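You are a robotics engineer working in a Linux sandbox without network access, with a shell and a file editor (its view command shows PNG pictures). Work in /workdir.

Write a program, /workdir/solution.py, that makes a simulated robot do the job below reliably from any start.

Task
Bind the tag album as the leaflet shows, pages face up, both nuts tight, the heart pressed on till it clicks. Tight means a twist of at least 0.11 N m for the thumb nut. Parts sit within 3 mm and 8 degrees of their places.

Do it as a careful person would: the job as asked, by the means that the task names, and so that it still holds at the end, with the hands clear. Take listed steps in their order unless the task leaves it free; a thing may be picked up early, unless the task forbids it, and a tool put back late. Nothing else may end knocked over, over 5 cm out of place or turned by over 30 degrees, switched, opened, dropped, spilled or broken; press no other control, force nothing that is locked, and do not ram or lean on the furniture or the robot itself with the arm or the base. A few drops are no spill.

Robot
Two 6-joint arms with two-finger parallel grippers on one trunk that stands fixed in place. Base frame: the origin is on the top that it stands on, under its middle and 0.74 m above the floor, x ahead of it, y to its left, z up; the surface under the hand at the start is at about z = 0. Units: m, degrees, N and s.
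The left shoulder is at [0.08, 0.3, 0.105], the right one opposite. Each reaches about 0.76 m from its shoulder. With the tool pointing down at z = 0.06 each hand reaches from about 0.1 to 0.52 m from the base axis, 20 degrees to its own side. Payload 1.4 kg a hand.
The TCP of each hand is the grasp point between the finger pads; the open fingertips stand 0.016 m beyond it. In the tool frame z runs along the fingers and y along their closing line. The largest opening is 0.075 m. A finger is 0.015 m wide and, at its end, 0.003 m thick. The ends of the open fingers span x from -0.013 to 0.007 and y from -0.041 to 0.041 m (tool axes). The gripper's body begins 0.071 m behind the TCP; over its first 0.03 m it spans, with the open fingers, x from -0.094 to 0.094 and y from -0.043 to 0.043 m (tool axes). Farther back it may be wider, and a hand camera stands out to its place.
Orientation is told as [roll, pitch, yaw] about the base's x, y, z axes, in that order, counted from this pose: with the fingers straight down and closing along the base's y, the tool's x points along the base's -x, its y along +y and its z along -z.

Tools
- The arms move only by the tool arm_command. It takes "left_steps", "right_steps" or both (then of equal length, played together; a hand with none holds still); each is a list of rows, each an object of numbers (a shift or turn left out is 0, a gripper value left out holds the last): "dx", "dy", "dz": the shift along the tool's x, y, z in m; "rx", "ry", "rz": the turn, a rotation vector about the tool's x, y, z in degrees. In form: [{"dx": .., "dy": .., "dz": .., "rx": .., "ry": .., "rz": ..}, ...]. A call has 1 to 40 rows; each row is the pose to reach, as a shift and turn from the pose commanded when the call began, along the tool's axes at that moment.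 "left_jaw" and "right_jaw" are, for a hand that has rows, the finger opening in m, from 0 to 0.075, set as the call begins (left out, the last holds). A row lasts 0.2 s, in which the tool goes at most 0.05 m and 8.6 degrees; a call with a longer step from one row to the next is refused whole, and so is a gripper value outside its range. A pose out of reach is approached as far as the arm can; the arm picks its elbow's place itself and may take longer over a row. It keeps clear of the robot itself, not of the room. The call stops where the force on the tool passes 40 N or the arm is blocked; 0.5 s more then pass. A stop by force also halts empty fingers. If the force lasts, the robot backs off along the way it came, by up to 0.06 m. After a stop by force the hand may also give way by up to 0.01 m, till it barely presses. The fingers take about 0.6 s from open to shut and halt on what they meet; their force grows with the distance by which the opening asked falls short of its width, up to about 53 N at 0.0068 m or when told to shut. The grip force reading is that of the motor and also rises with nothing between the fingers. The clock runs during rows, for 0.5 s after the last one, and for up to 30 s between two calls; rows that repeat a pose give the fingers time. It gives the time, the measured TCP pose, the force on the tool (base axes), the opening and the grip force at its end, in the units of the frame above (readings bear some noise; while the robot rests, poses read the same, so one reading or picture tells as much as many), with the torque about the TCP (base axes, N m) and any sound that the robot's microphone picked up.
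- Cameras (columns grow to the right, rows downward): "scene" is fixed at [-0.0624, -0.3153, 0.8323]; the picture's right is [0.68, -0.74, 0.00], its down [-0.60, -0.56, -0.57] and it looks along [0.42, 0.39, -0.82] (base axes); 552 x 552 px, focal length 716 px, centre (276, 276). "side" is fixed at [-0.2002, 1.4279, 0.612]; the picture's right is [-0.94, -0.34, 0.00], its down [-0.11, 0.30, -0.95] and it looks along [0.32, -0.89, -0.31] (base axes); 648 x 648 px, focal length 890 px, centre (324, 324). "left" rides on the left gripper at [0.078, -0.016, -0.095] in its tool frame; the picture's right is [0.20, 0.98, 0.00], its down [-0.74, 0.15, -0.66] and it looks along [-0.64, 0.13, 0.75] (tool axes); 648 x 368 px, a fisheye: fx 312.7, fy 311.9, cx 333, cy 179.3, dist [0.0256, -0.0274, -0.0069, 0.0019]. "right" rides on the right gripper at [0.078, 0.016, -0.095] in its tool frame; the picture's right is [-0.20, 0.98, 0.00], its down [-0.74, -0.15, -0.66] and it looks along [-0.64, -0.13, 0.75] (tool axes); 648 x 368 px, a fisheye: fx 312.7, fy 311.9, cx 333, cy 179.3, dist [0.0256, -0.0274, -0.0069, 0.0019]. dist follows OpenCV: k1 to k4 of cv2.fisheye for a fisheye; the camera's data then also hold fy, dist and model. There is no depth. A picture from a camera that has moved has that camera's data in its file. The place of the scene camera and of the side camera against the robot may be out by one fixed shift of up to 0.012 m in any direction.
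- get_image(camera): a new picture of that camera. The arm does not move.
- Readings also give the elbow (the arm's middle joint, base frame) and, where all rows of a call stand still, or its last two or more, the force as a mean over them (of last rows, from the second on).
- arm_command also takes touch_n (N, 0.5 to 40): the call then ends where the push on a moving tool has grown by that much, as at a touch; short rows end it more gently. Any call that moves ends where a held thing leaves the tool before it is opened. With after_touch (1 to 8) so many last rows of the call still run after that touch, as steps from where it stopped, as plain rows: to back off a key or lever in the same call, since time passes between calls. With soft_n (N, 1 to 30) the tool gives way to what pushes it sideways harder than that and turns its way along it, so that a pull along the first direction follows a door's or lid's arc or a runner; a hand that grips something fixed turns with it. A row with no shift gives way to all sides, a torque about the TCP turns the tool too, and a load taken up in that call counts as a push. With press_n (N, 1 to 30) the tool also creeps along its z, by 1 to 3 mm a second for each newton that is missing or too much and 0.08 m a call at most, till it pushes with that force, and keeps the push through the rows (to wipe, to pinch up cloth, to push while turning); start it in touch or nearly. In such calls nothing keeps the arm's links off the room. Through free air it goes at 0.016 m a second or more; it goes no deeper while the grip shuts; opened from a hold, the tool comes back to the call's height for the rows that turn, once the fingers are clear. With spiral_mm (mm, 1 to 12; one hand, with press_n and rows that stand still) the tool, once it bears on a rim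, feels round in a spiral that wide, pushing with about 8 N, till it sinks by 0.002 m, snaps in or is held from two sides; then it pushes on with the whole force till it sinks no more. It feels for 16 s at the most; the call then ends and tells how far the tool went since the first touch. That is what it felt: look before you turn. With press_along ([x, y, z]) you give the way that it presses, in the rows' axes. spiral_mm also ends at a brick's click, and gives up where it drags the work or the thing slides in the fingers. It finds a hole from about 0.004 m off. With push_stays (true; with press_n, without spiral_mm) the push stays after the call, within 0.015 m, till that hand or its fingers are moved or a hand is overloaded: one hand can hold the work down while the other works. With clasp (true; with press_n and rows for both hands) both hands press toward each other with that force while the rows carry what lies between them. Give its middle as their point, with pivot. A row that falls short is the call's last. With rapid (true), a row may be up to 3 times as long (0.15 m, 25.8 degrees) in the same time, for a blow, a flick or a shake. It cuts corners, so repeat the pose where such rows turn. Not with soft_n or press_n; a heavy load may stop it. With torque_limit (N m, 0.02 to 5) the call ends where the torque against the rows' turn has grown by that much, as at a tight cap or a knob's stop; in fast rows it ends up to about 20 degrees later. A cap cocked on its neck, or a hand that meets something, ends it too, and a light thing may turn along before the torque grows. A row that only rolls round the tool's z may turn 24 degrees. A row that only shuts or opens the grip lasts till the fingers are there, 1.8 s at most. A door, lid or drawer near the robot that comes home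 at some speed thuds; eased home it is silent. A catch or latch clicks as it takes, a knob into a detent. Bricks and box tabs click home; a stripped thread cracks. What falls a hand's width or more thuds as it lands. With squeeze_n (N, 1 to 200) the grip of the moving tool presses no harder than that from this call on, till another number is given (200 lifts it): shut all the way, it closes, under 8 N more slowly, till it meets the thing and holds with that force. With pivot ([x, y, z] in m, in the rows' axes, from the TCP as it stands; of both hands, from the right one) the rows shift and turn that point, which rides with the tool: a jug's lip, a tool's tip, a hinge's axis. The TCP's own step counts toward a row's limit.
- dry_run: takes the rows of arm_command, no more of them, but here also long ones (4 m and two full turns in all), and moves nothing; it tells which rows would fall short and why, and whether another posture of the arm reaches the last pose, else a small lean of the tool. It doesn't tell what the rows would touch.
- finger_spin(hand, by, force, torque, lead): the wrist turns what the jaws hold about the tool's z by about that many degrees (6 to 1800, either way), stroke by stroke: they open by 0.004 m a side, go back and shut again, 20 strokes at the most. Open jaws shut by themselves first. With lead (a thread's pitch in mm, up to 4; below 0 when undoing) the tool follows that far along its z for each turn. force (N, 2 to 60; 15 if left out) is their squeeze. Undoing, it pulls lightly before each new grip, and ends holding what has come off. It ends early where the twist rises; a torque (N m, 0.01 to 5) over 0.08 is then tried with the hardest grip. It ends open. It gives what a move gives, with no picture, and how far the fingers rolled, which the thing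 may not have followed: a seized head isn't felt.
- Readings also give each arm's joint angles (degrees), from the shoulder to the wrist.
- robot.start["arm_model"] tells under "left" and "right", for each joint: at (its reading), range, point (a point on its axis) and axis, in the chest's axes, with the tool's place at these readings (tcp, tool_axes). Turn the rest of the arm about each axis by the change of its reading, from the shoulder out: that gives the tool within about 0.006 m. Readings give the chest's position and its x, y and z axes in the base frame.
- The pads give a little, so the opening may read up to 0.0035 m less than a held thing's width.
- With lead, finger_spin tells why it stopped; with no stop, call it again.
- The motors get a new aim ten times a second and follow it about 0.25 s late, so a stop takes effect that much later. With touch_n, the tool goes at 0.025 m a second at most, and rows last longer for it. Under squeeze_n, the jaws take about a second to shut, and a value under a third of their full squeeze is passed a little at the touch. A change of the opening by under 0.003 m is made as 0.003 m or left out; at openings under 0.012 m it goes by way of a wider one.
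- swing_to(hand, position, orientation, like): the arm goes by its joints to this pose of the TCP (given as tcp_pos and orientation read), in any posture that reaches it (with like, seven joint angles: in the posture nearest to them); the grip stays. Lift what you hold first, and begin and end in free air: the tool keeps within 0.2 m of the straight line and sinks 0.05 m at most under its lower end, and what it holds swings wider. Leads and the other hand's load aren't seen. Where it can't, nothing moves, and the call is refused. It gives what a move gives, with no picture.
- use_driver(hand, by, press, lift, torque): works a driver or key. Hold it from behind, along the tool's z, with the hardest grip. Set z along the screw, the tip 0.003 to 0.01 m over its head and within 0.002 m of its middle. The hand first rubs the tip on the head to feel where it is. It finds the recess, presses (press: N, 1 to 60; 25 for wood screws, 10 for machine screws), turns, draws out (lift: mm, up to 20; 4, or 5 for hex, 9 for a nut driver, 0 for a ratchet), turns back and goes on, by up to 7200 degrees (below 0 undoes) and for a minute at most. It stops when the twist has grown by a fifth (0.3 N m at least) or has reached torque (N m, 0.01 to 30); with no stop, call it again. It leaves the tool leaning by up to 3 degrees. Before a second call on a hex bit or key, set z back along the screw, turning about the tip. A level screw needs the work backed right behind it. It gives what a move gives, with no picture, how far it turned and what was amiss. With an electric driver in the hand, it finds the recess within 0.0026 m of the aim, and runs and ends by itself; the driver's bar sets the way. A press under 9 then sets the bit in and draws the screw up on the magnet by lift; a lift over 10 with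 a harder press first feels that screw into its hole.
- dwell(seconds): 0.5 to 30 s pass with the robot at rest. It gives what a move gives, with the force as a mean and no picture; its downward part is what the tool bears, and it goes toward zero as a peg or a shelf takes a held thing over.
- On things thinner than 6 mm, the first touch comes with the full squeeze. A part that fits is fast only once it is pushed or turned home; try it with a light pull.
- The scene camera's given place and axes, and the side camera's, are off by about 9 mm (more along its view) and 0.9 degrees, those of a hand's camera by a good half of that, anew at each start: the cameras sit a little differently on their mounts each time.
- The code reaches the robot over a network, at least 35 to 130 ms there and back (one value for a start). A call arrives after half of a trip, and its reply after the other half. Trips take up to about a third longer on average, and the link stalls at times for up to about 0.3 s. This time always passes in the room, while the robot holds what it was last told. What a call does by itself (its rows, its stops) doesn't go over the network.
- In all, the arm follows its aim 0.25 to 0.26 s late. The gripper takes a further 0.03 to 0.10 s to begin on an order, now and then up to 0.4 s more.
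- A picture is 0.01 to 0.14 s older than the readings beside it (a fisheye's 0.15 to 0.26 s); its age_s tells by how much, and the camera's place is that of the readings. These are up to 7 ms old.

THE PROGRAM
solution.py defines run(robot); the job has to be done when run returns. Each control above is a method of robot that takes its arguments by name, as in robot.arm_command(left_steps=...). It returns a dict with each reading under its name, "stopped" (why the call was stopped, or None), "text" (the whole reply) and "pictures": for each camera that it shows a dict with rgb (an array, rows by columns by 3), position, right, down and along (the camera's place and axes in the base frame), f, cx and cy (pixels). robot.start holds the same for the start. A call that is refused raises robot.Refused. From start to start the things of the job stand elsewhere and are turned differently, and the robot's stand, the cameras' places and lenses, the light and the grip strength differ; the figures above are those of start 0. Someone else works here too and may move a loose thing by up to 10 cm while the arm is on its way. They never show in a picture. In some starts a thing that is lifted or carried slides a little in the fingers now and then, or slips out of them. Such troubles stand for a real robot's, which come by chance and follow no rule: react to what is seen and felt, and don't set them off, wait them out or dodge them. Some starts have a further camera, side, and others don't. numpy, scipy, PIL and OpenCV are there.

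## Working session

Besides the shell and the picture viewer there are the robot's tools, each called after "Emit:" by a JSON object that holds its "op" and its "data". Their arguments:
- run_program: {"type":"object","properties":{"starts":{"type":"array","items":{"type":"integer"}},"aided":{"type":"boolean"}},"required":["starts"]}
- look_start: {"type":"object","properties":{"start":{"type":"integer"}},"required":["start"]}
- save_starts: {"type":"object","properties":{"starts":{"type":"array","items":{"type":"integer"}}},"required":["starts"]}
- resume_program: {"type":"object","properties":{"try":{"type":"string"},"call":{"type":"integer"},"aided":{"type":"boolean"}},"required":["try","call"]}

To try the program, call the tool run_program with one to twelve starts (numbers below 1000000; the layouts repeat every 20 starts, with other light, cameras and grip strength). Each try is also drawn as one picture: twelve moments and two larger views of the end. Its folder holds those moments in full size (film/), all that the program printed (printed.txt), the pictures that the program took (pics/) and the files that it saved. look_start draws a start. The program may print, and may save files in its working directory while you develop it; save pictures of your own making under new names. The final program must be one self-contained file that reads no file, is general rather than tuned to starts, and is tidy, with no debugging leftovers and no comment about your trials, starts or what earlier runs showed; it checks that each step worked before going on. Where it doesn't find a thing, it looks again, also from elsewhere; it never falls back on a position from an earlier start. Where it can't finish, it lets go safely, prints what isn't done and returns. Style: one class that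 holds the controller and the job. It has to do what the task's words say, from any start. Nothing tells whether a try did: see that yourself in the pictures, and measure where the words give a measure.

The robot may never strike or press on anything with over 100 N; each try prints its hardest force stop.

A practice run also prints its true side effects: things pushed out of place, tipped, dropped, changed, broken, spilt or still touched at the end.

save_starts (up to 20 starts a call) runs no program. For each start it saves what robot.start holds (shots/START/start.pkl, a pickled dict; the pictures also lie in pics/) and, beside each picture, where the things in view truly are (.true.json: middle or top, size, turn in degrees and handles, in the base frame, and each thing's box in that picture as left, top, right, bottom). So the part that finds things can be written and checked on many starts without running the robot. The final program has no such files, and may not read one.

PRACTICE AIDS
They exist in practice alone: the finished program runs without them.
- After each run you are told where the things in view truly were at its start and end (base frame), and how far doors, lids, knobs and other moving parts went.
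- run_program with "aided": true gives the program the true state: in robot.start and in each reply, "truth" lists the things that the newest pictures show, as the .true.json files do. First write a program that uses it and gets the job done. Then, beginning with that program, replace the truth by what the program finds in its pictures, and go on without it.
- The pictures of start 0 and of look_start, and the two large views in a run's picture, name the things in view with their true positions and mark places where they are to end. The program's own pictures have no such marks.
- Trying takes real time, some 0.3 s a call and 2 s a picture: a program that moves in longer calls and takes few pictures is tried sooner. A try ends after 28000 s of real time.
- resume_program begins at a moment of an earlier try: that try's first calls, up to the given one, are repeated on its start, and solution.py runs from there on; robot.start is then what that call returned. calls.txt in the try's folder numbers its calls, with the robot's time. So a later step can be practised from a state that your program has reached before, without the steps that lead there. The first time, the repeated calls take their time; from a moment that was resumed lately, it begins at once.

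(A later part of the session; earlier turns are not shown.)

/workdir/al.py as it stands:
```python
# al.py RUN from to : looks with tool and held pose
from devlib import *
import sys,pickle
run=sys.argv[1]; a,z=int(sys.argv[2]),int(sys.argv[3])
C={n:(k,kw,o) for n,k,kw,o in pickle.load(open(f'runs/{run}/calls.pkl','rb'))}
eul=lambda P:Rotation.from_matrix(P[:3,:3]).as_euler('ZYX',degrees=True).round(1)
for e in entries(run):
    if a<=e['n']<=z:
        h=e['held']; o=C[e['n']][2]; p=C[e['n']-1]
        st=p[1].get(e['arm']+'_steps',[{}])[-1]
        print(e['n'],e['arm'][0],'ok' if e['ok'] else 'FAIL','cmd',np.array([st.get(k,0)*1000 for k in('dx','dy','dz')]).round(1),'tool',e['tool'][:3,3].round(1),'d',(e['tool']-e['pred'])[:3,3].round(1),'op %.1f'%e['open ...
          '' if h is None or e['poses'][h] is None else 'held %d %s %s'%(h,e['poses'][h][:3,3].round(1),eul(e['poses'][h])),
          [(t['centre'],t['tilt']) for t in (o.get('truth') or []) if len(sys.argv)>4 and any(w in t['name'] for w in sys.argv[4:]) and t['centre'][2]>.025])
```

Emit:
{"op": "run_program", "data": {"starts": [45,49,52,55,57,59,61,62,64,66,67,71]}}

```text
start 45: the program ran to its end; ended at 1818 s after 857 calls; force stops 0; side effects: none; picture: runs/051_start45/film.png
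truly, at the start (base frame, m): spine strip middle [0.207, 0.005, 0.021], turned 0.0 degrees; album page middle [0.277, 0.32, 0.022], turned -90.0 degrees; spine strip middle [0.207, -0.041, 0.021], turned 0.0 degrees; album page middle [0.177, 0.32, 0.022], turned -90.0 degrees; spine strip middle [0.207, -0.087, 0.021], turned 0.0 degrees; album page middle [0.372, 0.32, 0.022], turned -90.0 degrees; spine strip middle [0.207, -0.133, 0.021], turned 0.0 degrees; album front cover middle [0.367, -0.075, 0.023], turned -90.0 degrees; thumb nut middle [0.389, 0.024, 0.017], turned 120.0 degrees; thumb nut middle [0.405, 0.214, 0.017], turned 19.0 degrees; heart brad middle [0.299, -0.012, 0.018], turned 43.0 degrees; folded teal t-shirt middle [0.232, -0.284, 0.03], turned -89.0 degrees; folded teal t-shirt middle [0.238, -0.279, 0.01], turned -91.0 degrees; album leaflet middle [0.542, 0.12, 0.133], turned -90.0 degrees; album kit board middle [0.272, 0.12, 0.01], turned -90.0 degrees; album back cover middle [0.237, 0.12, 0.029], turned -90.0 degrees
truly, at the end (base frame, m): spine strip middle [0.256, 0.12, 0.015], turned 90.0 degrees; album page middle [0.238, 0.12, 0.021], turned -90.0 degrees; spine strip middle [0.256, 0.12, 0.022], turned 90.0 degrees; album page middle [0.237, 0.121, 0.028], turned -90.0 degrees; spine strip middle [0.256, 0.12, 0.029], turned 90.0 degrees; album page middle [0.237, 0.121, 0.035], turned -90.0 degrees; spine strip middle [0.256, 0.121, 0.036], turned -90.0 degrees; album front cover middle [0.237, 0.12, 0.043], turned -90.0 degrees; thumb nut middle [0.256, 0.081, 0.047], turned 145.0 degrees; thumb nut middle [0.257, 0.161, 0.047], turned 19.0 degrees; heart brad middle [0.229, 0.089, 0.049], turned -92.0 degrees;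 folded teal t-shirt middle [0.232, -0.284, 0.03], turned -89.0 degrees; folded teal t-shirt middle [0.238, -0.279, 0.01], turned -91.0 degrees; yellow t-shirt middle [0.264, 0.533, 0.037], its own corners (two of the hem, then the upper outer ends) [[0.278, 0.484, 0.005], [0.218, 0.502, 0.006], [0.177, 0.531, 0.005], [0.277, 0.568, 0.006]], the middle of its top edge [0.218, 0.515, 0.051], 18% lying open; t-shirt basket middle [0.252, 0.53, 0.033], turned 0.0 degrees; album back cover middle [0.238, 0.121, 0.029], turned -90.0 degrees
Setback: the left camera cannot make out the kit [309].
Setback: the left camera cannot make out the kit [316].
Setback: the left camera cannot make out the kit [325].
Setback: the left camera cannot make out the kit [332].
Setback: the left camera cannot make out the kit [339].
Setback: the left camera cannot make out the kit [346].
Setback: the left camera cannot make out the kit [353].
The album is bound.
cpu 154.810269995 t 1817.7

start 49: the program ran to its end; ended at 1317 s after 605 calls; force stops 0; side effects: none; picture: runs/051_start49/film.png
truly, at the start (base frame, m): spine strip middle [0.207, 0.005, 0.021], turned 0.0 degrees; album page middle [0.277, 0.32, 0.022], turned -90.0 degrees; spine strip middle [0.207, -0.041, 0.021], turned 0.0 degrees; album page middle [0.177, 0.32, 0.022], turned -90.0 degrees; spine strip middle [0.207, -0.087, 0.021], turned 0.0 degrees; album page middle [0.372, 0.32, 0.022], turned -90.0 degrees; spine strip middle [0.207, -0.133, 0.021], turned 0.0 degrees; album front cover middle [0.367, -0.075, 0.023], turned -90.0 degrees; thumb nut middle [0.403, 0.134, 0.017], turned -44.0 degrees; thumb nut middle [0.296, -0.005, 0.017], turned 125.0 degrees; heart brad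 middle [0.292, 0.057, 0.018], turned 112.0 degrees; folded teal t-shirt middle [0.232, -0.284, 0.03], turned -89.0 degrees; folded teal t-shirt middle [0.238, -0.279, 0.01], turned -91.0 degrees; album leaflet middle [0.539, 0.113, 0.133], turned -90.0 degrees; album kit board middle [0.272, 0.12, 0.01], turned -90.0 degrees; album back cover middle [0.237, 0.12, 0.029], turned -90.0 degrees
truly, at the end (base frame, m): spine strip middle [0.256, 0.12, 0.015], turned -90.0 degrees; album page middle [0.237, 0.121, 0.021], turned -90.0 degrees; spine strip middle [0.257, 0.12, 0.022], turned -90.0 degrees; album page middle [0.237, 0.121, 0.028], turned -90.0 degrees; spine strip middle [0.256, 0.12, 0.029], turned 90.0 degrees; album page middle [0.237, 0.12, 0.035], turned -90.0 degrees; spine strip middle [0.256, 0.12, 0.036], turned 90.0 degrees; album front cover middle [0.237, 0.12, 0.043], turned -90.0 degrees; thumb nut middle [0.256, 0.16, 0.047], turned -38.0 degrees; thumb nut middle [0.256, 0.08, 0.047], turned 154.0 degrees; heart brad middle [0.229, 0.089, 0.049], turned -91.0 degrees; folded teal t-shirt middle [0.232, -0.284, 0.03], turned -89.0 degrees; folded teal t-shirt middle [0.238, -0.279, 0.01], turned -91.0 degrees; yellow t-shirt middle [0.264, 0.533, 0.037], its own corners (two of the hem, then the upper outer ends) [[0.278, 0.484, 0.005], [0.218, 0.502, 0.006], [0.177, 0.531, 0.005], [0.277, 0.568, 0.006]], the middle of its top edge [0.218, 0.515, 0.051], 18% lying open; t-shirt basket middle [0.252, 0.53, 0.033], turned 0.0 degrees; album back cover middle [0.237, 0.12, 0.029], turned -90.0 degrees
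The album is bound.
cpu 91.839028442 t 1316.7

start 52: the program ran to its end; ended at 1404 s after 573 calls; force stops 0; side effects: none; picture: runs/051_start52/film.png
truly, at the start (base frame, m): spine strip middle [0.207, 0.005, 0.021], turned 0.0 degrees; album page middle [0.277, 0.32, 0.022], turned -90.0 degrees; spine strip middle [0.207, -0.041, 0.021], turned 0.0 degrees; album page middle [0.177, 0.32, 0.022], turned -90.0 degrees; spine strip middle [0.207, -0.087, 0.021], turned 0.0 degrees; album page middle [0.372, 0.32, 0.022], turned -90.0 degrees; spine strip middle [0.207, -0.133, 0.021], turned 0.0 degrees; album front cover middle [0.367, -0.075, 0.023], turned -90.0 degrees; thumb nut middle [0.354, 0.07, 0.017], turned -90.0 degrees; thumb nut middle [0.307, -0.028, 0.017], turned -145.0 degrees; heart brad middle [0.284, 0.221, 0.018], turned -177.0 degrees; folded teal t-shirt middle [0.232, -0.284, 0.03], turned -89.0 degrees; folded teal t-shirt middle [0.238, -0.279, 0.01], turned -91.0 degrees; album leaflet middle [0.536, 0.104, 0.133], turned -90.0 degrees; album kit board middle [0.272, 0.12, 0.01], turned -90.0 degrees; album back cover middle [0.237, 0.12, 0.029], turned -90.0 degrees
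truly, at the end (base frame, m): spine strip middle [0.255, 0.12, 0.015], turned -90.0 degrees; album page middle [0.237, 0.119, 0.021], turned -90.0 degrees; spine strip middle [0.256, 0.119, 0.022], turned -90.0 degrees; album page middle [0.237, 0.119, 0.028], turned -90.0 degrees; spine strip middle [0.256, 0.119, 0.029], turned -90.0 degrees; album page middle [0.237, 0.119, 0.035], turned -90.0 degrees; spine strip middle [0.255, 0.119, 0.036], turned 90.0 degrees; album front cover middle [0.237, 0.119, 0.043], turned -90.0 degrees; thumb nut middle [0.256, 0.16, 0.047], turned -81.0 degrees; thumb nut middle [0.256, 0.08, 0.047], turned -120.0 degrees; heart brad middle [0.229, 0.088, 0.049], turned -90.0 degrees; folded teal t-shirt middle [0.232, -0.284, 0.03], turned -89.0 degrees; folded teal t-shirt middle [0.238, -0.279, 0.01], turned -91.0 degrees; yellow t-shirt middle [0.264, 0.533, 0.037], its own corners (two of the hem, then the upper outer ends) [[0.278, 0.484, 0.005], [0.218, 0.502, 0.006], [0.177, 0.531, 0.005], [0.277, 0.568, 0.006]], the middle of its top edge [0.218, 0.515, 0.051], 18% lying open; t-shirt basket middle [0.252, 0.53, 0.033], turned 0.0 degrees; album back cover middle [0.237, 0.12, 0.029], turned -90.0 degrees
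Setback: the right arm was stopped: stopped in row 22 (right hand): the held thing left the tool; the commande
Setback: the right arm was stopped: stopped in row 4 (right hand): the held thing left the tool; the commanded
Setback: the right arm was stopped: stopped in row 6 (right hand): the held thing left the tool; the commanded
The album is bound.
cpu 125.710588279 t 1403.6

start 55: the program ran to its end; ended at 1973 s after 786 calls; force stops 0; side effects: none; picture: runs/051_start55/film.png
truly, at the start (base frame, m): spine strip middle [0.257, -0.145, 0.021], turned 0.0 degrees; album page middle [0.327, 0.17, 0.022], turned -90.0 degrees; spine strip middle [0.257, -0.191, 0.021], turned 0.0 degrees; album page middle [0.227, 0.17, 0.022], turned -90.0 degrees; spine strip middle [0.257, -0.237, 0.021], turned 0.0 degrees; album page middle [0.422, 0.17, 0.022], turned -90.0 degrees; spine strip middle [0.257, -0.283, 0.021], turned 0.0 degrees; album front cover middle [0.417, -0.225, 0.023], turned -90.0 degrees; thumb nut middle [0.47, -0.176, 0.017], turned -83.0 degrees; thumb nut middle [0.308, 0.07, 0.017], turned 51.0 degrees; heart brad middle [0.396, 0.016, 0.018], turned -144.0 degrees; yellow t-shirt middle [0.314, 0.383, 0.037], its own corners (two of the hem, then the upper outer ends) [[0.328, 0.334, 0.005], [0.268, 0.352, 0.006], [0.227, 0.381, 0.005], [0.327, 0.418, 0.006]], the middle of its top edge [0.268, 0.365, 0.051], 18% lying open; t-shirt basket middle [0.302, 0.38, 0.033], turned 0.0 degrees; folded teal t-shirt middle [0.282, -0.434, 0.03], turned -89.0 degrees; folded teal t-shirt middle [0.288, -0.429, 0.01], turned -91.0 degrees; album kit board middle [0.322, -0.03, 0.01], turned -90.0 degrees
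truly, at the end (base frame, m): spine strip middle [0.306, -0.03, 0.015], turned 90.0 degrees; album page middle [0.287, -0.029, 0.021], turned -90.0 degrees; spine strip middle [0.306, -0.03, 0.022], turned 90.0 degrees; album page middle [0.288, -0.03, 0.028], turned -90.0 degrees; spine strip middle [0.306, -0.029, 0.029], turned 90.0 degrees; album page middle [0.288, -0.03, 0.035], turned -90.0 degrees; spine strip middle [0.306, -0.029, 0.036], turned 90.0 degrees; album front cover middle [0.288, -0.029, 0.043], turned -90.0 degrees; thumb nut middle [0.306, -0.07, 0.047], turned -52.0 degrees; thumb nut middle [0.306, 0.01, 0.047], turned 80.0 degrees; heart brad middle [0.28, -0.06, 0.049], turned -91.0 degrees; yellow t-shirt middle [0.314, 0.383, 0.037], its own corners (two of the hem, then the upper outer ends) [[0.328, 0.334, 0.005], [0.268, 0.352, 0.006], [0.227, 0.381, 0.005], [0.327, 0.418, 0.006]], the middle of its top edge [0.268, 0.365, 0.051], 18% lying open; folded teal t-shirt middle [0.282, -0.434, 0.03], turned -89.0 degrees; t-shirt basket middle [0.302, 0.38, 0.033], turned 0.0 degrees; folded teal t-shirt middle [0.288, -0.429, 0.01], turned -91.0 degrees; album back cover middle [0.287, -0.03, 0.029], turned -90.0 degrees
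Setback: the left arm was stopped: stopped in row 5 (left hand): the held thing left the tool; the commanded p
Setback: the left arm was stopped: stopped in row 17 (left hand): the held thing left the tool; the commanded 
SHOVE 89 green page
Setback: the green page is out of reach [102].
Setback: the left arm was stopped: stopped in row 7 (left hand): the held thing left the tool; the commanded p
Setback: the spine strip does not lie flat on the stack [329].
Setback: the right arm was stopped: stopped in row 17 (right hand): the held thing left the tool; the commande
The album is bound.
cpu 162.350628096 t 1972.9

start 57: the program ran to its end; ended at 1425 s after 588 calls; force stops 0; side effects: none; picture: runs/051_start57/film.png
truly, at the start (base frame, m): spine strip middle [0.207, -0.095, 0.021], turned 0.0 degrees; album page middle [0.277, 0.22, 0.022], turned -90.0 degrees; spine strip middle [0.207, -0.141, 0.021], turned 0.0 degrees; album page middle [0.177, 0.22, 0.022], turned -90.0 degrees; spine strip middle [0.207, -0.187, 0.021], turned 0.0 degrees; album page middle [0.372, 0.22, 0.022], turned -90.0 degrees; spine strip middle [0.207, -0.233, 0.021], turned 0.0 degrees; album front cover middle [0.367, -0.175, 0.023], turned -90.0 degrees; thumb nut middle [0.274, 0.124, 0.017], turned 45.0 degrees; thumb nut middle [0.384, 0.071, 0.017], turned -171.0 degrees; heart brad middle [0.297, -0.179, 0.018], turned -84.0 degrees; yellow t-shirt middle [0.264, 0.433, 0.037], its own corners (two of the hem, then the upper outer ends) [[0.278, 0.384, 0.005], [0.218, 0.402, 0.006], [0.177, 0.431, 0.005], [0.277, 0.468, 0.006]], the middle of its top edge [0.218, 0.415, 0.051], 18% lying open; folded teal t-shirt middle [0.232, -0.384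, 0.03], turned -89.0 degrees; folded teal t-shirt middle [0.238, -0.379, 0.01], turned -91.0 degrees; t-shirt basket middle [0.252, 0.43, 0.033], turned 0.0 degrees; album leaflet middle [0.543, 0.033, 0.133], turned -91.0 degrees
truly, at the end (base frame, m): spine strip middle [0.256, 0.02, 0.015], turned 90.0 degrees; album page middle [0.238, 0.021, 0.021], turned -90.0 degrees; spine strip middle [0.256, 0.02, 0.022], turned 90.0 degrees; album page middle [0.237, 0.021, 0.028], turned -91.0 degrees; spine strip middle [0.256, 0.02, 0.029], turned 89.0 degrees; album page middle [0.237, 0.021, 0.035], turned -91.0 degrees; spine strip middle [0.256, 0.02, 0.036], turned 89.0 degrees; album front cover middle [0.237, 0.021, 0.043], turned -91.0 degrees; thumb nut middle [0.256, -0.02, 0.047], turned 50.0 degrees; thumb nut middle [0.256, 0.06, 0.047], turned 169.0 degrees; heart brad middle [0.228, -0.01, 0.049], turned -91.0 degrees; yellow t-shirt middle [0.264, 0.433, 0.037], its own corners (two of the hem, then the upper outer ends) [[0.278, 0.384, 0.005], [0.218, 0.402, 0.006], [0.177, 0.431, 0.005], [0.277, 0.468, 0.006]], the middle of its top edge [0.218, 0.415, 0.051], 18% lying open; folded teal t-shirt middle [0.232, -0.384, 0.03], turned -89.0 degrees; t-shirt basket middle [0.252, 0.43, 0.033], turned 0.0 degrees; folded teal t-shirt middle [0.238, -0.379, 0.01], turned -91.0 degrees; album back cover middle [0.237, 0.02, 0.029], turned -90.0 degrees
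The album is bound.
cpu 95.401391885 t 1424.6

start 59: the program ran to its end; ended at 1453 s after 590 calls; force stops 0; side effects: none; picture: runs/051_start59/film.png
truly, at the start (base frame, m): spine strip middle [0.257, 0.055, 0.021], turned 0.0 degrees; album page middle [0.327, 0.37, 0.022], turned -90.0 degrees; spine strip middle [0.257, 0.009, 0.021], turned 0.0 degrees; album page middle [0.227, 0.37, 0.022], turned -90.0 degrees; spine strip middle [0.257, -0.037, 0.021], turned 0.0 degrees; album page middle [0.422, 0.37, 0.022], turned -90.0 degrees; spine strip middle [0.257, -0.083, 0.021], turned 0.0 degrees; album front cover middle [0.417, -0.025, 0.023], turned -90.0 degrees; thumb nut middle [0.422, 0.07, 0.017], turned -108.0 degrees; thumb nut middle [0.318, 0.252, 0.017], turned -173.0 degrees; heart brad middle [0.343, 0.113, 0.018], turned 123.0 degrees; folded teal t-shirt middle [0.282, -0.234, 0.03], turned -89.0 degrees; folded teal t-shirt middle [0.288, -0.229, 0.01], turned -91.0 degrees; album kit board middle [0.322, 0.17, 0.01], turned -90.0 degrees; album back cover middle [0.287, 0.17, 0.029], turned -90.0 degrees; album leaflet middle [0.593, 0.098, 0.133], turned -89.0 degrees
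truly, at the end (base frame, m): spine strip middle [0.306, 0.17, 0.015], turned -90.0 degrees; album page middle [0.287, 0.17, 0.021], turned -90.0 degrees; spine strip middle [0.306, 0.169, 0.022], turned -90.0 degrees; album page middle [0.288, 0.169, 0.028], turned -90.0 degrees; spine strip middle [0.306, 0.169, 0.029], turned -90.0 degrees; album page middle [0.287, 0.17, 0.035], turned -90.0 degrees; spine strip middle [0.306, 0.169, 0.036], turned -90.0 degrees; album front cover middle [0.287, 0.17, 0.043], turned -90.0 degrees; thumb nut middle [0.306, 0.21, 0.047], turned -81.0 degrees; thumb nut middle [0.306, 0.13, 0.047], turned 18.0 degrees; heart brad middle [0.279, 0.139, 0.049], turned -90.0 degrees; folded teal t-shirt middle [0.282, -0.234, 0.03], turned -89.0 degrees; folded teal t-shirt middle [0.288, -0.229, 0.01], turned -91.0 degrees; yellow t-shirt middle [0.314, 0.583, 0.037], its own corners (two of the hem, then the upper outer ends) [[0.328, 0.534, 0.005], [0.268, 0.552, 0.006], [0.227, 0.581, 0.005], [0.327, 0.618, 0.006]], the middle of its top edge [0.268, 0.565, 0.051], 18% lying open; t-shirt basket middle [0.302, 0.58, 0.033], turned 0.0 degrees; album back cover middle [0.287, 0.17, 0.029], turned -90.0 degrees
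Setback: the left arm was stopped: stopped in row 12 (left hand): the held thing left the tool; the commanded 
Setback: the left arm was stopped: stopped in row 4 (left hand): the held thing left the tool; the commanded p
Setback: the left arm was stopped: stopped in row 3 (left hand): the held thing left the tool; the commanded p
Setback: the left arm was stopped: stopped in row 4 (left hand): the held thing left the tool; the commanded p
The album is bound.
cpu 115.563969564 t 1453.2

start 61: the program ran to its end; ended at 1501 s after 590 calls; force stops 0; side effects: none; picture: runs/051_start61/film.png
truly, at the start (base frame, m): spine strip middle [0.257, 0.005, 0.021], turned 0.0 degrees; album page middle [0.327, 0.32, 0.022], turned -90.0 degrees; spine strip middle [0.257, -0.041, 0.021], turned 0.0 degrees; album page middle [0.227, 0.32, 0.022], turned -90.0 degrees; spine strip middle [0.257, -0.087, 0.021], turned 0.0 degrees; album page middle [0.422, 0.32, 0.022], turned -90.0 degrees; spine strip middle [0.257, -0.133, 0.021], turned 0.0 degrees; album front cover middle [0.417, -0.075, 0.023], turned -90.0 degrees; thumb nut middle [0.349, 0.005, 0.017], turned -72.0 degrees; thumb nut middle [0.432, 0.22, 0.017], turned -85.0 degrees; heart brad middle [0.363, 0.215, 0.018], turned 8.0 degrees; folded teal t-shirt middle [0.282, -0.284, 0.03], turned -89.0 degrees; folded teal t-shirt middle [0.288, -0.279, 0.01], turned -91.0 degrees; album kit board middle [0.322, 0.12, 0.01], turned -90.0 degrees; album back cover middle [0.287, 0.12, 0.029], turned -90.0 degrees; album leaflet middle [0.595, 0.162, 0.133], turned -90.0 degrees
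truly, at the end (base frame, m): spine strip middle [0.306, 0.12, 0.015], turned -90.0 degrees; album page middle [0.287, 0.12, 0.021], turned -91.0 degrees; spine strip middle [0.306, 0.12, 0.022], turned -90.0 degrees; album page middle [0.287, 0.12, 0.028], turned -91.0 degrees; album page middle [0.287, 0.12, 0.035], turned -91.0 degrees; spine strip middle [0.306, 0.119, 0.036], turned -91.0 degrees; album front cover middle [0.287, 0.12, 0.043], turned -91.0 degrees; thumb nut middle [0.306, 0.08, 0.047], turned -38.0 degrees; thumb nut middle [0.306, 0.16, 0.047], turned -67.0 degrees; heart brad middle [0.278, 0.089, 0.049], turned -92.0 degrees; folded teal t-shirt middle [0.282, -0.284, 0.03], turned -89.0 degrees; yellow t-shirt middle [0.314, 0.533, 0.037], its own corners (two of the hem, then the upper outer ends) [[0.328, 0.484, 0.005], [0.268, 0.502, 0.006], [0.227, 0.531, 0.005], [0.327, 0.568, 0.006]], the middle of its top edge [0.268, 0.515, 0.051], 18% lying open; folded teal t-shirt middle [0.288, -0.279, 0.01], turned -91.0 degrees; t-shirt basket middle [0.302, 0.53, 0.033], turned 0.0 degrees; album back cover middle [0.287, 0.12, 0.029], turned -90.0 degrees; album kit board middle [0.322, 0.12, 0.01], turned -90.0 degrees
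Setback: the left arm was stopped: stopped in row 15 (left hand): the held thing left the tool; the commanded 
Setback: the right arm was stopped: stopped in row 12 (right hand): the held thing left the tool; the commande
Setback: the fingers have not closed on the front cover [253].
Setback: the left arm was stopped: stopped in row 7 (left hand): the held thing left the tool; the commanded p
The album is bound.
cpu 129.118455774 t 1501.1

start 62: the program ran to its end; ended at 1355 s after 579 calls; force stops 0; side effects: none; picture: runs/051_start62/film.png
truly, at the start (base frame, m): spine strip middle [0.207, 0.055, 0.021], turned 0.0 degrees; album page middle [0.277, 0.37, 0.022], turned -90.0 degrees; spine strip middle [0.207, 0.009, 0.021], turned 0.0 degrees; album page middle [0.177, 0.37, 0.022], turned -90.0 degrees; spine strip middle [0.207, -0.037, 0.021], turned 0.0 degrees; album page middle [0.372, 0.37, 0.022], turned -90.0 degrees; spine strip middle [0.207, -0.083, 0.021], turned 0.0 degrees; album front cover middle [0.367, -0.025, 0.023], turned -90.0 degrees; thumb nut middle [0.303, 0.108, 0.017], turned 170.0 degrees; thumb nut middle [0.37, 0.224, 0.017], turned 163.0 degrees; heart brad middle [0.376, 0.106, 0.018], turned 38.0 degrees; folded teal t-shirt middle [0.232, -0.234, 0.03], turned -89.0 degrees; folded teal t-shirt middle [0.238, -0.229, 0.01], turned -91.0 degrees; album kit board middle [0.272, 0.17, 0.01], turned -90.0 degrees; album leaflet middle [0.545, 0.135, 0.133], turned -88.0 degrees; album back cover middle [0.237, 0.17, 0.029], turned -90.0 degrees
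truly, at the end (base frame, m): spine strip middle [0.256, 0.17, 0.015], turned -90.0 degrees; album page middle [0.236, 0.17, 0.021], turned -90.0 degrees; spine strip middle [0.256, 0.17, 0.022], turned -90.0 degrees; album page middle [0.237, 0.17, 0.028], turned -90.0 degrees; spine strip middle [0.256, 0.17, 0.029], turned -90.0 degrees; album page middle [0.236, 0.17, 0.035], turned -90.0 degrees; spine strip middle [0.255, 0.17, 0.036], turned -90.0 degrees; album front cover middle [0.237, 0.17, 0.043], turned -90.0 degrees; thumb nut middle [0.256, 0.21, 0.047], turned -165.0 degrees; thumb nut middle [0.256, 0.13, 0.047], turned -158.0 degrees; heart brad middle [0.228, 0.139, 0.049], turned -91.0 degrees; folded teal t-shirt middle [0.232, -0.234, 0.03], turned -89.0 degrees; folded teal t-shirt middle [0.238, -0.229, 0.01], turned -91.0 degrees; yellow t-shirt middle [0.264, 0.583, 0.037], its own corners (two of the hem, then the upper outer ends) [[0.278, 0.534, 0.005], [0.218, 0.552, 0.006], [0.177, 0.581, 0.005], [0.277, 0.618, 0.006]], the middle of its top edge [0.218, 0.565, 0.051], 18% lying open; t-shirt basket middle [0.252, 0.58, 0.033], turned 0.0 degrees; album back cover middle [0.237, 0.17, 0.029], turned -90.0 degrees
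Setback: the left arm was stopped: stopped in row 16 (left hand): the held thing left the tool; the commanded 
The album is bound.
cpu 96.071200439 t 1355.3

start 64: the program ran to its end; ended at 1401 s after 639 calls; force stops 1, the hardest at 42 N; side effects: none; picture: runs/051_start64/film.png
truly, at the start (base frame, m): spine strip middle [0.207, 0.005, 0.021], turned 0.0 degrees; album page middle [0.277, 0.32, 0.022], turned -90.0 degrees; spine strip middle [0.207, -0.041, 0.021], turned 0.0 degrees; album page middle [0.177, 0.32, 0.022], turned -90.0 degrees; spine strip middle [0.207, -0.087, 0.021], turned 0.0 degrees; album page middle [0.372, 0.32, 0.022], turned -90.0 degrees; spine strip middle [0.207, -0.133, 0.021], turned 0.0 degrees; album front cover middle [0.367, -0.075, 0.023], turned -90.0 degrees; thumb nut middle [0.336, 0.147, 0.017], turned 89.0 degrees; thumb nut middle [0.311, 0.101, 0.017], turned 81.0 degrees; heart brad middle [0.409, 0.044, 0.018], turned 2.0 degrees; folded teal t-shirt middle [0.232, -0.284, 0.03], turned -89.0 degrees; folded teal t-shirt middle [0.238, -0.279, 0.01], turned -91.0 degrees; album leaflet middle [0.549, 0.112, 0.133], turned -89.0 degrees; album kit board middle [0.272, 0.12, 0.01], turned -90.0 degrees; album back cover middle [0.237, 0.12, 0.029], turned -90.0 degrees
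truly, at the end (base frame, m): spine strip middle [0.257, 0.12, 0.015], turned -90.0 degrees; album page middle [0.238, 0.12, 0.021], turned -90.0 degrees; spine strip middle [0.257, 0.12, 0.022], turned -90.0 degrees; album page middle [0.238, 0.12, 0.028], turned -90.0 degrees; spine strip middle [0.257, 0.12, 0.029], turned -90.0 degrees; album page middle [0.238, 0.12, 0.035], turned -90.0 degrees; spine strip middle [0.257, 0.12, 0.036], turned 90.0 degrees; album front cover middle [0.238, 0.12, 0.043], turned -90.0 degrees; thumb nut middle [0.257, 0.08, 0.047], turned 52.0 degrees; thumb nut middle [0.257, 0.16, 0.047], turned 128.0 degrees; heart brad middle [0.23, 0.089, 0.049], turned -90.0 degrees; folded teal t-shirt middle [0.232, -0.284, 0.03], turned -89.0 degrees; yellow t-shirt middle [0.264, 0.533, 0.037], its own corners (two of the hem, then the upper outer ends) [[0.278, 0.484, 0.005], [0.218, 0.502, 0.006], [0.177, 0.531, 0.005], [0.277, 0.568, 0.006]], the middle of its top edge [0.218, 0.515, 0.051], 18% lying open; folded teal t-shirt middle [0.238, -0.279, 0.01], turned -91.0 degrees; t-shirt basket middle [0.252, 0.53, 0.033], turned 0.0 degrees; album back cover middle [0.238, 0.12, 0.029], turned -90.0 degrees
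Setback: the left arm was stopped: stopped in row 11 (left hand): the held thing left the tool; the commanded 
PRESS 618 heart (np.float64(0.40595708257339785), np.float64(4.047207411034716))
The album is bound.
cpu 109.024900074 t 1401.0

start 66: the program ran to its end; ended at 1667 s after 788 calls; force stops 0; side effects: none; picture: runs/051_start66/film.png
truly, at the start (base frame, m): spine strip middle [0.307, -0.145, 0.021], turned 0.0 degrees; album page middle [0.377, 0.17, 0.022], turned -90.0 degrees; spine strip middle [0.307, -0.191, 0.021], turned 0.0 degrees; album page middle [0.277, 0.17, 0.022], turned -90.0 degrees; spine strip middle [0.307, -0.237, 0.021], turned 0.0 degrees; album page middle [0.472, 0.17, 0.022], turned -90.0 degrees; spine strip middle [0.307, -0.283, 0.021], turned 0.0 degrees; album front cover middle [0.467, -0.225, 0.023], turned -90.0 degrees; thumb nut middle [0.367, 0.062, 0.017], turned 151.0 degrees; thumb nut middle [0.502, -0.091, 0.017], turned 30.0 degrees; heart brad middle [0.493, -0.045, 0.018], turned 126.0 degrees; yellow t-shirt middle [0.364, 0.383, 0.037], its own corners (two of the hem, then the upper outer ends) [[0.378, 0.334, 0.005], [0.318, 0.352, 0.006], [0.277, 0.381, 0.005], [0.377, 0.418, 0.006]], the middle of its top edge [0.318, 0.365, 0.051], 18% lying open; t-shirt basket middle [0.352, 0.38, 0.033], turned 0.0 degrees; folded teal t-shirt middle [0.332, -0.434, 0.03], turned -89.0 degrees; folded teal t-shirt middle [0.338, -0.429, 0.01], turned -91.0 degrees; album kit board middle [0.372, -0.03, 0.01], turned -90.0 degrees
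truly, at the end (base frame, m): spine strip middle [0.356, -0.03, 0.015], turned 90.0 degrees; album page middle [0.337, -0.03, 0.021], turned -90.0 degrees; spine strip middle [0.356, -0.03, 0.022], turned 90.0 degrees; album page middle [0.337, -0.029, 0.028], turned -90.0 degrees; spine strip middle [0.356, -0.029, 0.029], turned 90.0 degrees; album page middle [0.337, -0.03, 0.035], turned -90.0 degrees; spine strip middle [0.356, -0.03, 0.036], turned 90.0 degrees; album front cover middle [0.338, -0.029, 0.043], turned -89.0 degrees; thumb nut middle [0.356, 0.01, 0.047], turned 164.0 degrees; thumb nut middle [0.356, -0.07, 0.047], turned 88.0 degrees; heart brad middle [0.33, -0.061, 0.049], turned -90.0 degrees; folded teal t-shirt middle [0.332, -0.434, 0.03], turned -89.0 degrees; yellow t-shirt middle [0.364, 0.383, 0.037], its own corners (two of the hem, then the upper outer ends) [[0.378, 0.334, 0.005], [0.318, 0.352, 0.006], [0.277, 0.381, 0.005], [0.377, 0.418, 0.006]], the middle of its top edge [0.318, 0.365, 0.051], 18% lying open; t-shirt basket middle [0.352, 0.38, 0.033], turned 0.0 degrees; folded teal t-shirt middle [0.338, -0.429, 0.01], turned -91.0 degrees; red tape gun middle [0.161, 0.67, 0.029], turned 0.0 degrees
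Setback: the left arm was stopped: stopped in row 3 (left hand): the held thing left the tool; the commanded p
SHOVE 600 heart
Setback: the heart is out of reach [602].
SHOVE 645 heart
Setback: the heart is out of reach [647].
Setback: the fingers have not closed on the heart [670].
SHOVE 714 heart
The album is bound.
cpu 153.324145424 t 1666.8

start 67: the program ran to its end; ended at 1784 s after 707 calls; force stops 0; side effects: none; picture: runs/051_start67/film.png
truly, at the start (base frame, m): spine strip middle [0.307, -0.095, 0.021], turned 0.0 degrees; album page middle [0.377, 0.22, 0.022], turned -90.0 degrees; spine strip middle [0.307, -0.141, 0.021], turned 0.0 degrees; album page middle [0.277, 0.22, 0.022], turned -90.0 degrees; spine strip middle [0.307, -0.187, 0.021], turned 0.0 degrees; album page middle [0.472, 0.22, 0.022], turned -90.0 degrees; spine strip middle [0.307, -0.233, 0.021], turned 0.0 degrees; album front cover middle [0.467, -0.175, 0.023], turned -90.0 degrees; thumb nut middle [0.506, 0.001, 0.017], turned -163.0 degrees; thumb nut middle [0.5, 0.092, 0.017], turned -81.0 degrees; heart brad middle [0.407, -0.073, 0.018], turned 151.0 degrees; folded teal t-shirt middle [0.332, -0.384, 0.03], turned -89.0 degrees; folded teal t-shirt middle [0.338, -0.379, 0.01], turned -91.0 degrees; yellow t-shirt middle [0.364, 0.433, 0.037], its own corners (two of the hem, then the upper outer ends) [[0.378, 0.384, 0.005], [0.318, 0.402, 0.006], [0.277, 0.431, 0.005], [0.377, 0.468, 0.006]], the middle of its top edge [0.318, 0.415, 0.051], 18% lying open; t-shirt basket middle [0.352, 0.43, 0.033], turned 0.0 degrees; album kit board middle [0.372, 0.02, 0.01], turned -90.0 degrees
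truly, at the end (base frame, m): spine strip middle [0.356, 0.02, 0.015], turned -91.0 degrees; album page middle [0.337, 0.02, 0.021], turned -90.0 degrees; spine strip middle [0.356, 0.02, 0.022], turned 90.0 degrees; album page middle [0.338, 0.02, 0.028], turned -90.0 degrees; spine strip middle [0.357, 0.02, 0.029], turned 90.0 degrees; album page middle [0.337, 0.02, 0.035], turned -90.0 degrees; spine strip middle [0.357, 0.02, 0.036], turned 90.0 degrees; album front cover middle [0.338, 0.021, 0.043], turned -90.0 degrees; thumb nut middle [0.356, -0.02, 0.047], turned -135.0 degrees; thumb nut middle [0.357, 0.06, 0.047], turned -108.0 degrees; heart brad middle [0.33, -0.01, 0.049], turned -88.0 degrees; folded teal t-shirt middle [0.332, -0.384, 0.03], turned -89.0 degrees; yellow t-shirt middle [0.364, 0.433, 0.037], its own corners (two of the hem, then the upper outer ends) [[0.378, 0.384, 0.005], [0.318, 0.402, 0.006], [0.277, 0.431, 0.005], [0.377, 0.468, 0.006]], the middle of its top edge [0.318, 0.415, 0.051], 18% lying open; folded teal t-shirt middle [0.338, -0.379, 0.01], turned -91.0 degrees; t-shirt basket middle [0.352, 0.43, 0.033], turned 0.0 degrees; album back cover middle [0.337, 0.02, 0.029], turned -90.0 degrees
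Setback: the left arm was stopped: stopped in row 11 (left hand): the held thing left the tool; the commanded 
The album is bound.
cpu 119.368669773 t 1784.2

start 71: the program ran to its end; ended at 1401 s after 554 calls; force stops 0; side effects: none; picture: runs/051_start71/film.png
truly, at the start (base frame, m): spine strip middle [0.307, 0.005, 0.021], turned 0.0 degrees; album page middle [0.377, 0.32, 0.022], turned -90.0 degrees; spine strip middle [0.307, -0.041, 0.021], turned 0.0 degrees; album page middle [0.277, 0.32, 0.022], turned -90.0 degrees; spine strip middle [0.307, -0.087, 0.021], turned 0.0 degrees; album page middle [0.472, 0.32, 0.022], turned -90.0 degrees; spine strip middle [0.307, -0.133, 0.021], turned 0.0 degrees; album front cover middle [0.467, -0.075, 0.023], turned -90.0 degrees; thumb nut middle [0.418, 0.219, 0.017], turned -30.0 degrees; thumb nut middle [0.506, 0.045, 0.017], turned -68.0 degrees; heart brad middle [0.406, -0.055, 0.018], turned -150.0 degrees; folded teal t-shirt middle [0.332, -0.284, 0.03], turned -89.0 degrees; folded teal t-shirt middle [0.338, -0.279, 0.01], turned -91.0 degrees; album kit board middle [0.372, 0.12, 0.01], turned -90.0 degrees; album back cover middle [0.337, 0.12, 0.029], turned -90.0 degrees; yellow t-shirt middle [0.364, 0.533, 0.037], its own corners (two of the hem, then the upper outer ends) [[0.378, 0.484, 0.005], [0.318, 0.502, 0.006], [0.277, 0.531, 0.005], [0.377, 0.568, 0.006]], the middle of its top edge [0.318, 0.515, 0.051], 18% lying open
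truly, at the end (base frame, m): spine strip middle [0.357, 0.12, 0.015], turned -90.0 degrees; album page middle [0.338, 0.12, 0.021], turned -90.0 degrees; spine strip middle [0.357, 0.12, 0.022], turned -90.0 degrees; album page middle [0.338, 0.12, 0.028], turned -90.0 degrees; spine strip middle [0.357, 0.12, 0.029], turned -90.0 degrees; album page middle [0.338, 0.12, 0.035], turned -90.0 degrees; spine strip middle [0.356, 0.12, 0.036], turned -90.0 degrees; album front cover middle [0.338, 0.12, 0.043], turned -90.0 degrees; thumb nut middle [0.356, 0.16, 0.047], turned -1.0 degrees; thumb nut middle [0.356, 0.08, 0.047], turned -34.0 degrees; heart brad middle [0.33, 0.089, 0.049], turned -89.0 degrees; folded teal t-shirt middle [0.332, -0.284, 0.03], turned -89.0 degrees; folded teal t-shirt middle [0.338, -0.279, 0.01], turned -91.0 degrees; yellow t-shirt middle [0.364, 0.533, 0.037], its own corners (two of the hem, then the upper outer ends) [[0.378, 0.484, 0.005], [0.318, 0.502, 0.006], [0.277, 0.531, 0.005], [0.377, 0.568, 0.006]], the middle of its top edge [0.318, 0.515, 0.051], 18% lying open; t-shirt basket middle [0.352, 0.53, 0.033], turned 0.0 degrees; album back cover middle [0.337, 0.12, 0.029], turned -90.0 degrees
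Setback: the left arm was stopped: stopped in row 18 (left hand): the held thing left the tool; the commanded 
The album is bound.
cpu 110.173855549 t 1400.6
```

```bash
cd /workdir; cp -r src src_v7; for s in 52 55 59 61 62 64 66 67 71; do echo "--- $s"; grep -B1 -A3 "held thing left the tool; the commanded pose is now the measured one |" runs/051_start$s/debug.txt | grep -v "^Setback\|arm_command\|^--" | cut -c1-130; done | head -90
```

```text
--- 52
TAKE 210 front cover right 72 [-0.  -2.9 15.8] [ 90. -12.   0.] ()
  search 220 front cover (array([-28.44,  -5.19,  34.95]), 1, 16, 'rest', 0)
  search 223 front cover (array([-28.22,  -4.27,  34.94]), 1, 17, 'rest', 0)
TAKE 230 front cover right 72 [  1.1 -48.9  19.4] [ 90. -12.   0.] ()
  search 238 front cover None
  search 241 front cover (array([-26.41,  -4.34,  34.97]), 2, 16, 'rest', 0)
TAKE 252 front cover right 65 [  1.  -49.   19.1] [ 90. -12.   0.] ()
  search 260 front cover (array([-22.75,  -4.34,  35.45]), 4, 18, 'rest', 0)
  search 263 front cover (array([-22.67,  -5.24,  35.44]), 4, 18, 'rest', 0)
--- 55
TAKE 56 green page left 72 [ 0.  0. 15.] [-90.   0.   0.] ()
  search 67 green page (array([  4.52, 197.04,   8.  ]), 0, 0, 'rest', 0)
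  search 69 green page (array([  4.56, 197.02,   8.  ]), 0, 0, 'rest', 0)
TAKE 71 green page left 72 [ 0. -0. 15.] [-90.   0.   0.] ()
  search 81 green page (array([-28.82,  10.51,  27.21]), 0, 45, 'rest', 0)
  search 84 green page (array([-28.8 ,  10.19,  26.93]), 0, 45, 'rest', 0)
TAKE 177 blue page left 72 [ 0. 20. 15.] [-90.   0.   0.] ()
  search 186 blue page (array([-95.33, 201.78,   8.  ]), 0, 0, 'rest', 0)
  search 188 blue page (array([-95.37, 201.75,   8.  ]), 0, 0, 'rest', 0)
TAKE 350 front cover right 72 [ 0.  0. 15.] [90.  0.  0.] ()
  search 360 front cover (array([  7.68, -41.64,  19.07]), 1, 41, 'rest', 0)
  search 362 front cover (array([  7.97, -41.75,  18.65]), 1, 41, 'rest', 0)
--- 59
TAKE 161 pink page left 72 [ 0.  0. 15.] [-90.   0.   0.] ()
  search 172 pink page (array([61.63, 99.19,  0.  ]), 0, 0, 'rest', 0)
  search 174 pink page (array([61.8 , 98.89,  0.  ]), 0, 0, 'rest', 0)
TAKE 176 pink page left 72 [ 0.   0.  17.6] [-90.   0.   0.] ()
  search 185 pink page (array([61.1 , 99.06,  0.  ]), -1, 0, 'rest', 0)
  search 187 pink page (array([61.11, 98.98,  0.  ]), -1, 0, 'rest', 0)
TAKE 189 pink page left 72 [ 0.  -0.  17.6] [-90.   0.   0.] ()
  search 198 pink page (array([61.92, 98.86,  0.  ]), -1, 0, 'rest', 0)
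  search 200 pink page (array([61.93, 98.88,  0.  ]), -1, 0, 'rest', 0)
TAKE 202 pink page left 72 [  0.  -20.   17.6] [-90.   0.   0.] ()
  search 211 pink page (array([62.73, 99.24,  0.  ]), 0, 0, 'rest', 0)
  search 213 pink page (array([62.69, 99.12,  0.  ]), 0, 0, 'rest', 0)
--- 61
TAKE 39 green page left 72 [ 0.  0. 15.] [-90.   0.   0.] ()
  search 49 green page (array([-29.59,  33.79,  26.44]), 3, 43, 'rest', 0)
  search 51 green page (array([-29.48,  33.72,  26.21]), 4, 43, 'rest', 0)
TAKE 230 front cover right 72 [ -0.  -22.9  15.8] [ 90. -12.   0.] ()
  search 241 front cover (array([  57.5 , -108.51,    6.83]), -2, 14, 'rest', 0)
  search 244 front cover (array([  57.33, -108.84,    6.86]), -3, 14, 'rest', 0)
TAKE 284 thumb nut left 36 [ 0. -0. 20.] [-120.    0.    0.] ()
  search 295 thumb nut (array([113.72,  98.45,   0.  ]), 0, 0, 'rest', 0)
  search 297 thumb nut (array([113.75,  98.39,   0.  ]), 0, 0, 'rest', 0)
--- 62
TAKE 379 thumb nut left 36 [ 0. -0. 20.] [-120.    0.    0.] ()
  search 390 thumb nut (array([53.44, 54.65,  0.  ]), 0, 0, 'rest', 0)
  search 392 thumb nut (array([53.02, 54.72,  0.  ]), 0, 0, 'rest', 0)
--- 64
TAKE 230 pink page left 72 [ 0.  0. 15.] [-90.   0.   0.] ()
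  search 241 pink page (array([ 74.26, 127.36,   4.84]), 1, 5, 'rest', 0)
  search 243 pink page (array([ 74.26, 127.26,   4.9 ]), 1, 5, 'rest', 0)
--- 66
  stroke 384 left 31 z 32.1 free 0.06 [0.12 0.22]
  stroke 408 left 31 z 31.1 free 0.06 [0.24 0.13 0.24]
== thumb nut call 414 t 1026
--- 67
  held: opening 19.0 grip [-0.2  1.2 18.9] [90.  4. -0.]
  search 326 thumb nut (array([26.09, 41.54,  0.  ]), 0, 0, 'rest', 0)
  search 328 thumb nut (array([25.97, 41.57,  0.  ]), 0, 0, 'rest', 0)
--- 71
TAKE 129 spine strip left 32 [-0.   2.9 15.3] [-90. -12.   0.] ()
  search 139 spine strip (array([-20.4 , -22.04,  34.24]), 11, 12, 'rest', 0)
  search 141 spine strip (array([-20.02, -21.94,  33.53]), 10, 13, 'rest', 0)
```

```bash
cd /workdir; grep -n -A44 "== blue page" runs/051_start45/debug.txt | cut -c1-160; python al.py 051_start45 290 330 | cut -c1-170
```

```text
13:== blue page call 115 t 299
14-TAKE 290 blue page left 72 [ 0. 38. 15.] [90.  0.  0.] ()
15-LAYBY 298 blue page [  5. 200.   8.] 0.0
16-TAKE 304 blue page left 72 [ 0.  0. 15.] [-90.   0.   0.] ()
17-Setback: the left camera cannot make out the kit [309].
18-TAKE 312 blue page left 72 [-0.  0. 15.] [-90.   0.   0.] ()
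19-Setback: the left camera cannot make out the kit [316].
20-TAKE 319 blue page left 72 [ -0. -20.  15.] [-90.   0.   0.] ()
21-Setback: the left camera cannot make out the kit [325].
22-TAKE 328 blue page left 72 [  0. -20.  15.] [-90.   0.   0.] ()
23-Setback: the left camera cannot make out the kit [332].
24-TAKE 335 blue page left 72 [ 0. 20. 15.] [-90.   0.   0.] ()
25-Setback: the left camera cannot make out the kit [339].
26-TAKE 342 blue page left 72 [-0. 20. 15.] [-90.   0.   0.] ()
27-Setback: the left camera cannot make out the kit [346].
28-TAKE 349 blue page left 72 [ 0.   2.9 15.8] [-90. -12.  -0.] ()
29-Setback: the left camera cannot make out the kit [353].
30-TAKE 356 blue page left 72 [ 0.   2.9 15.8] [-90. -12.  -0.] ()
31-Setback: the left camera cannot make out the kit [360].
32-TAKE 363 blue page left 72 [ 0.  -2.9 14.9] [-90.  12.   0.] ()
33-Setback: the left camera cannot make out the kit [365].
34-TAKE 368 blue page left 72 [ 0.  -2.9 14.9] [-90.  12.   0.] ()
35-Setback: the left camera cannot make out the kit [370].
36-TAKE 373 blue page left 72 [  0. -38.  15.] [-90.   0.   0.] ()
37-== spine strip call 397 t 602
38-TAKE 399 spine strip left 32 [ 0.   0.  14.5] [90.  0.  0.] ()
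39-  dips 3
40-== pink page call 431 t 686
41-TAKE 433 pink page left 72 [ 0.  0. 15.] [-90.   0.   0.] ()
42-  dips 4
43-== spine strip call 471 t 784
44-TAKE 473 spine strip left 32 [ 0.   0.  17.5] [90.  0.  0.] ()
45-   [479 arm_command] stopped in row 3 (left hand): the held thing left the tool; the commanded pose is now the measured one | left joints allow a turn about 
46-Setback: the left arm was stopped: stopped in row 3 (left hand): the held thing left the tool; the commanded pose is now the measured one [479].
47-  search 482 spine strip (array([ -64.99, -254.51,    8.  ]), -90, 0, 'rest', 0)
48-  search 485 spine strip (array([ -65.15, -254.33,    8.  ]), -90, 0, 'rest', 0)
49-TAKE 488 spine strip left 32 [ 0.   0.  17.5] [90.  0.  0.] ()
50-  dips 3
51-== front cover call 526 t 942
52-TAKE 529 front cover right 72 [-0.  -2.9 15.8] [ 90. -12.   0.] ()
53-== thumb nut call 557 t 1019
54-  search 561 thumb nut (array([133.94,  93.91,   0.  ]), 0, 0, 'rest', 0)
55-TAKE 566 thumb nut left 36 [-0.  0. 20.] [-120.    0.    0.] ()
56-  stroke 666 left 31 z 32.9 free 0.07 [0.14 0.23 0.2 ]
57-  stroke 675 left 31 z 30.9 free 0.07 [0.22 0.24 0.2 ]
293 l ok cmd [0. 0. 0.] tool [-97.3 237.   47.4] d [-1.7 -0.6 -0.3] op 71.8  []
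295 l ok cmd [ 1.5 -1.  24.5] tool [-94.4 238.   22.6] d [-0.1 -0.1 -0.1] op 71.8  []
298 l ok cmd [ -1.6  -1.3 -22. ] tool [-95.  237.4  45.4] d [ 0.1 -0.3  1.2] op 55.8 held 10 [-95.2 199.   31. ] [-0.3  0.7 -0.1] []
307 l ok cmd [ 0.  -0.1  1.4] tool [  4.3 198.9  50.1] d [-1.1 -1.1  1.2] op 71.8  []
309 l FAIL cmd [ 2.1 -1.6 25.3] tool [  4.5 200.3  23.9] d [0. 0. 0.] op 71.8  []
314 l ok cmd [ 0.8 -3.1 34. ] tool [  4.1 200.6  50.5] d [-0.  -0.4  0.4] op 71.8  []
316 l FAIL cmd [ 0.2 -1.9 25.4] tool [  4.3 201.3  24.8] d [0. 0. 0.] op 71.8  []
321 l ok cmd [-22.3  -4.9  35.1] tool [  5.7 181.9  49.6] d [-0.2  0.  -0.1] op 71.8  []
323 l ok cmd [-0.5 -2.5 24.8] tool [  5.8 182.4  24.7] d [ 0.7  0.7 -0.1] op 71.8  []
325 l FAIL cmd [-1.  -0.7 -0.1] tool [  6.2 181.2  24.2] d [0. 0. 0.] op 71.8  []
330 l ok cmd [ 0.9 -3.8 34.7] tool [  4.4 180.8  49.5] d [-0.4 -0.2  0.1] op 71.8  []
```

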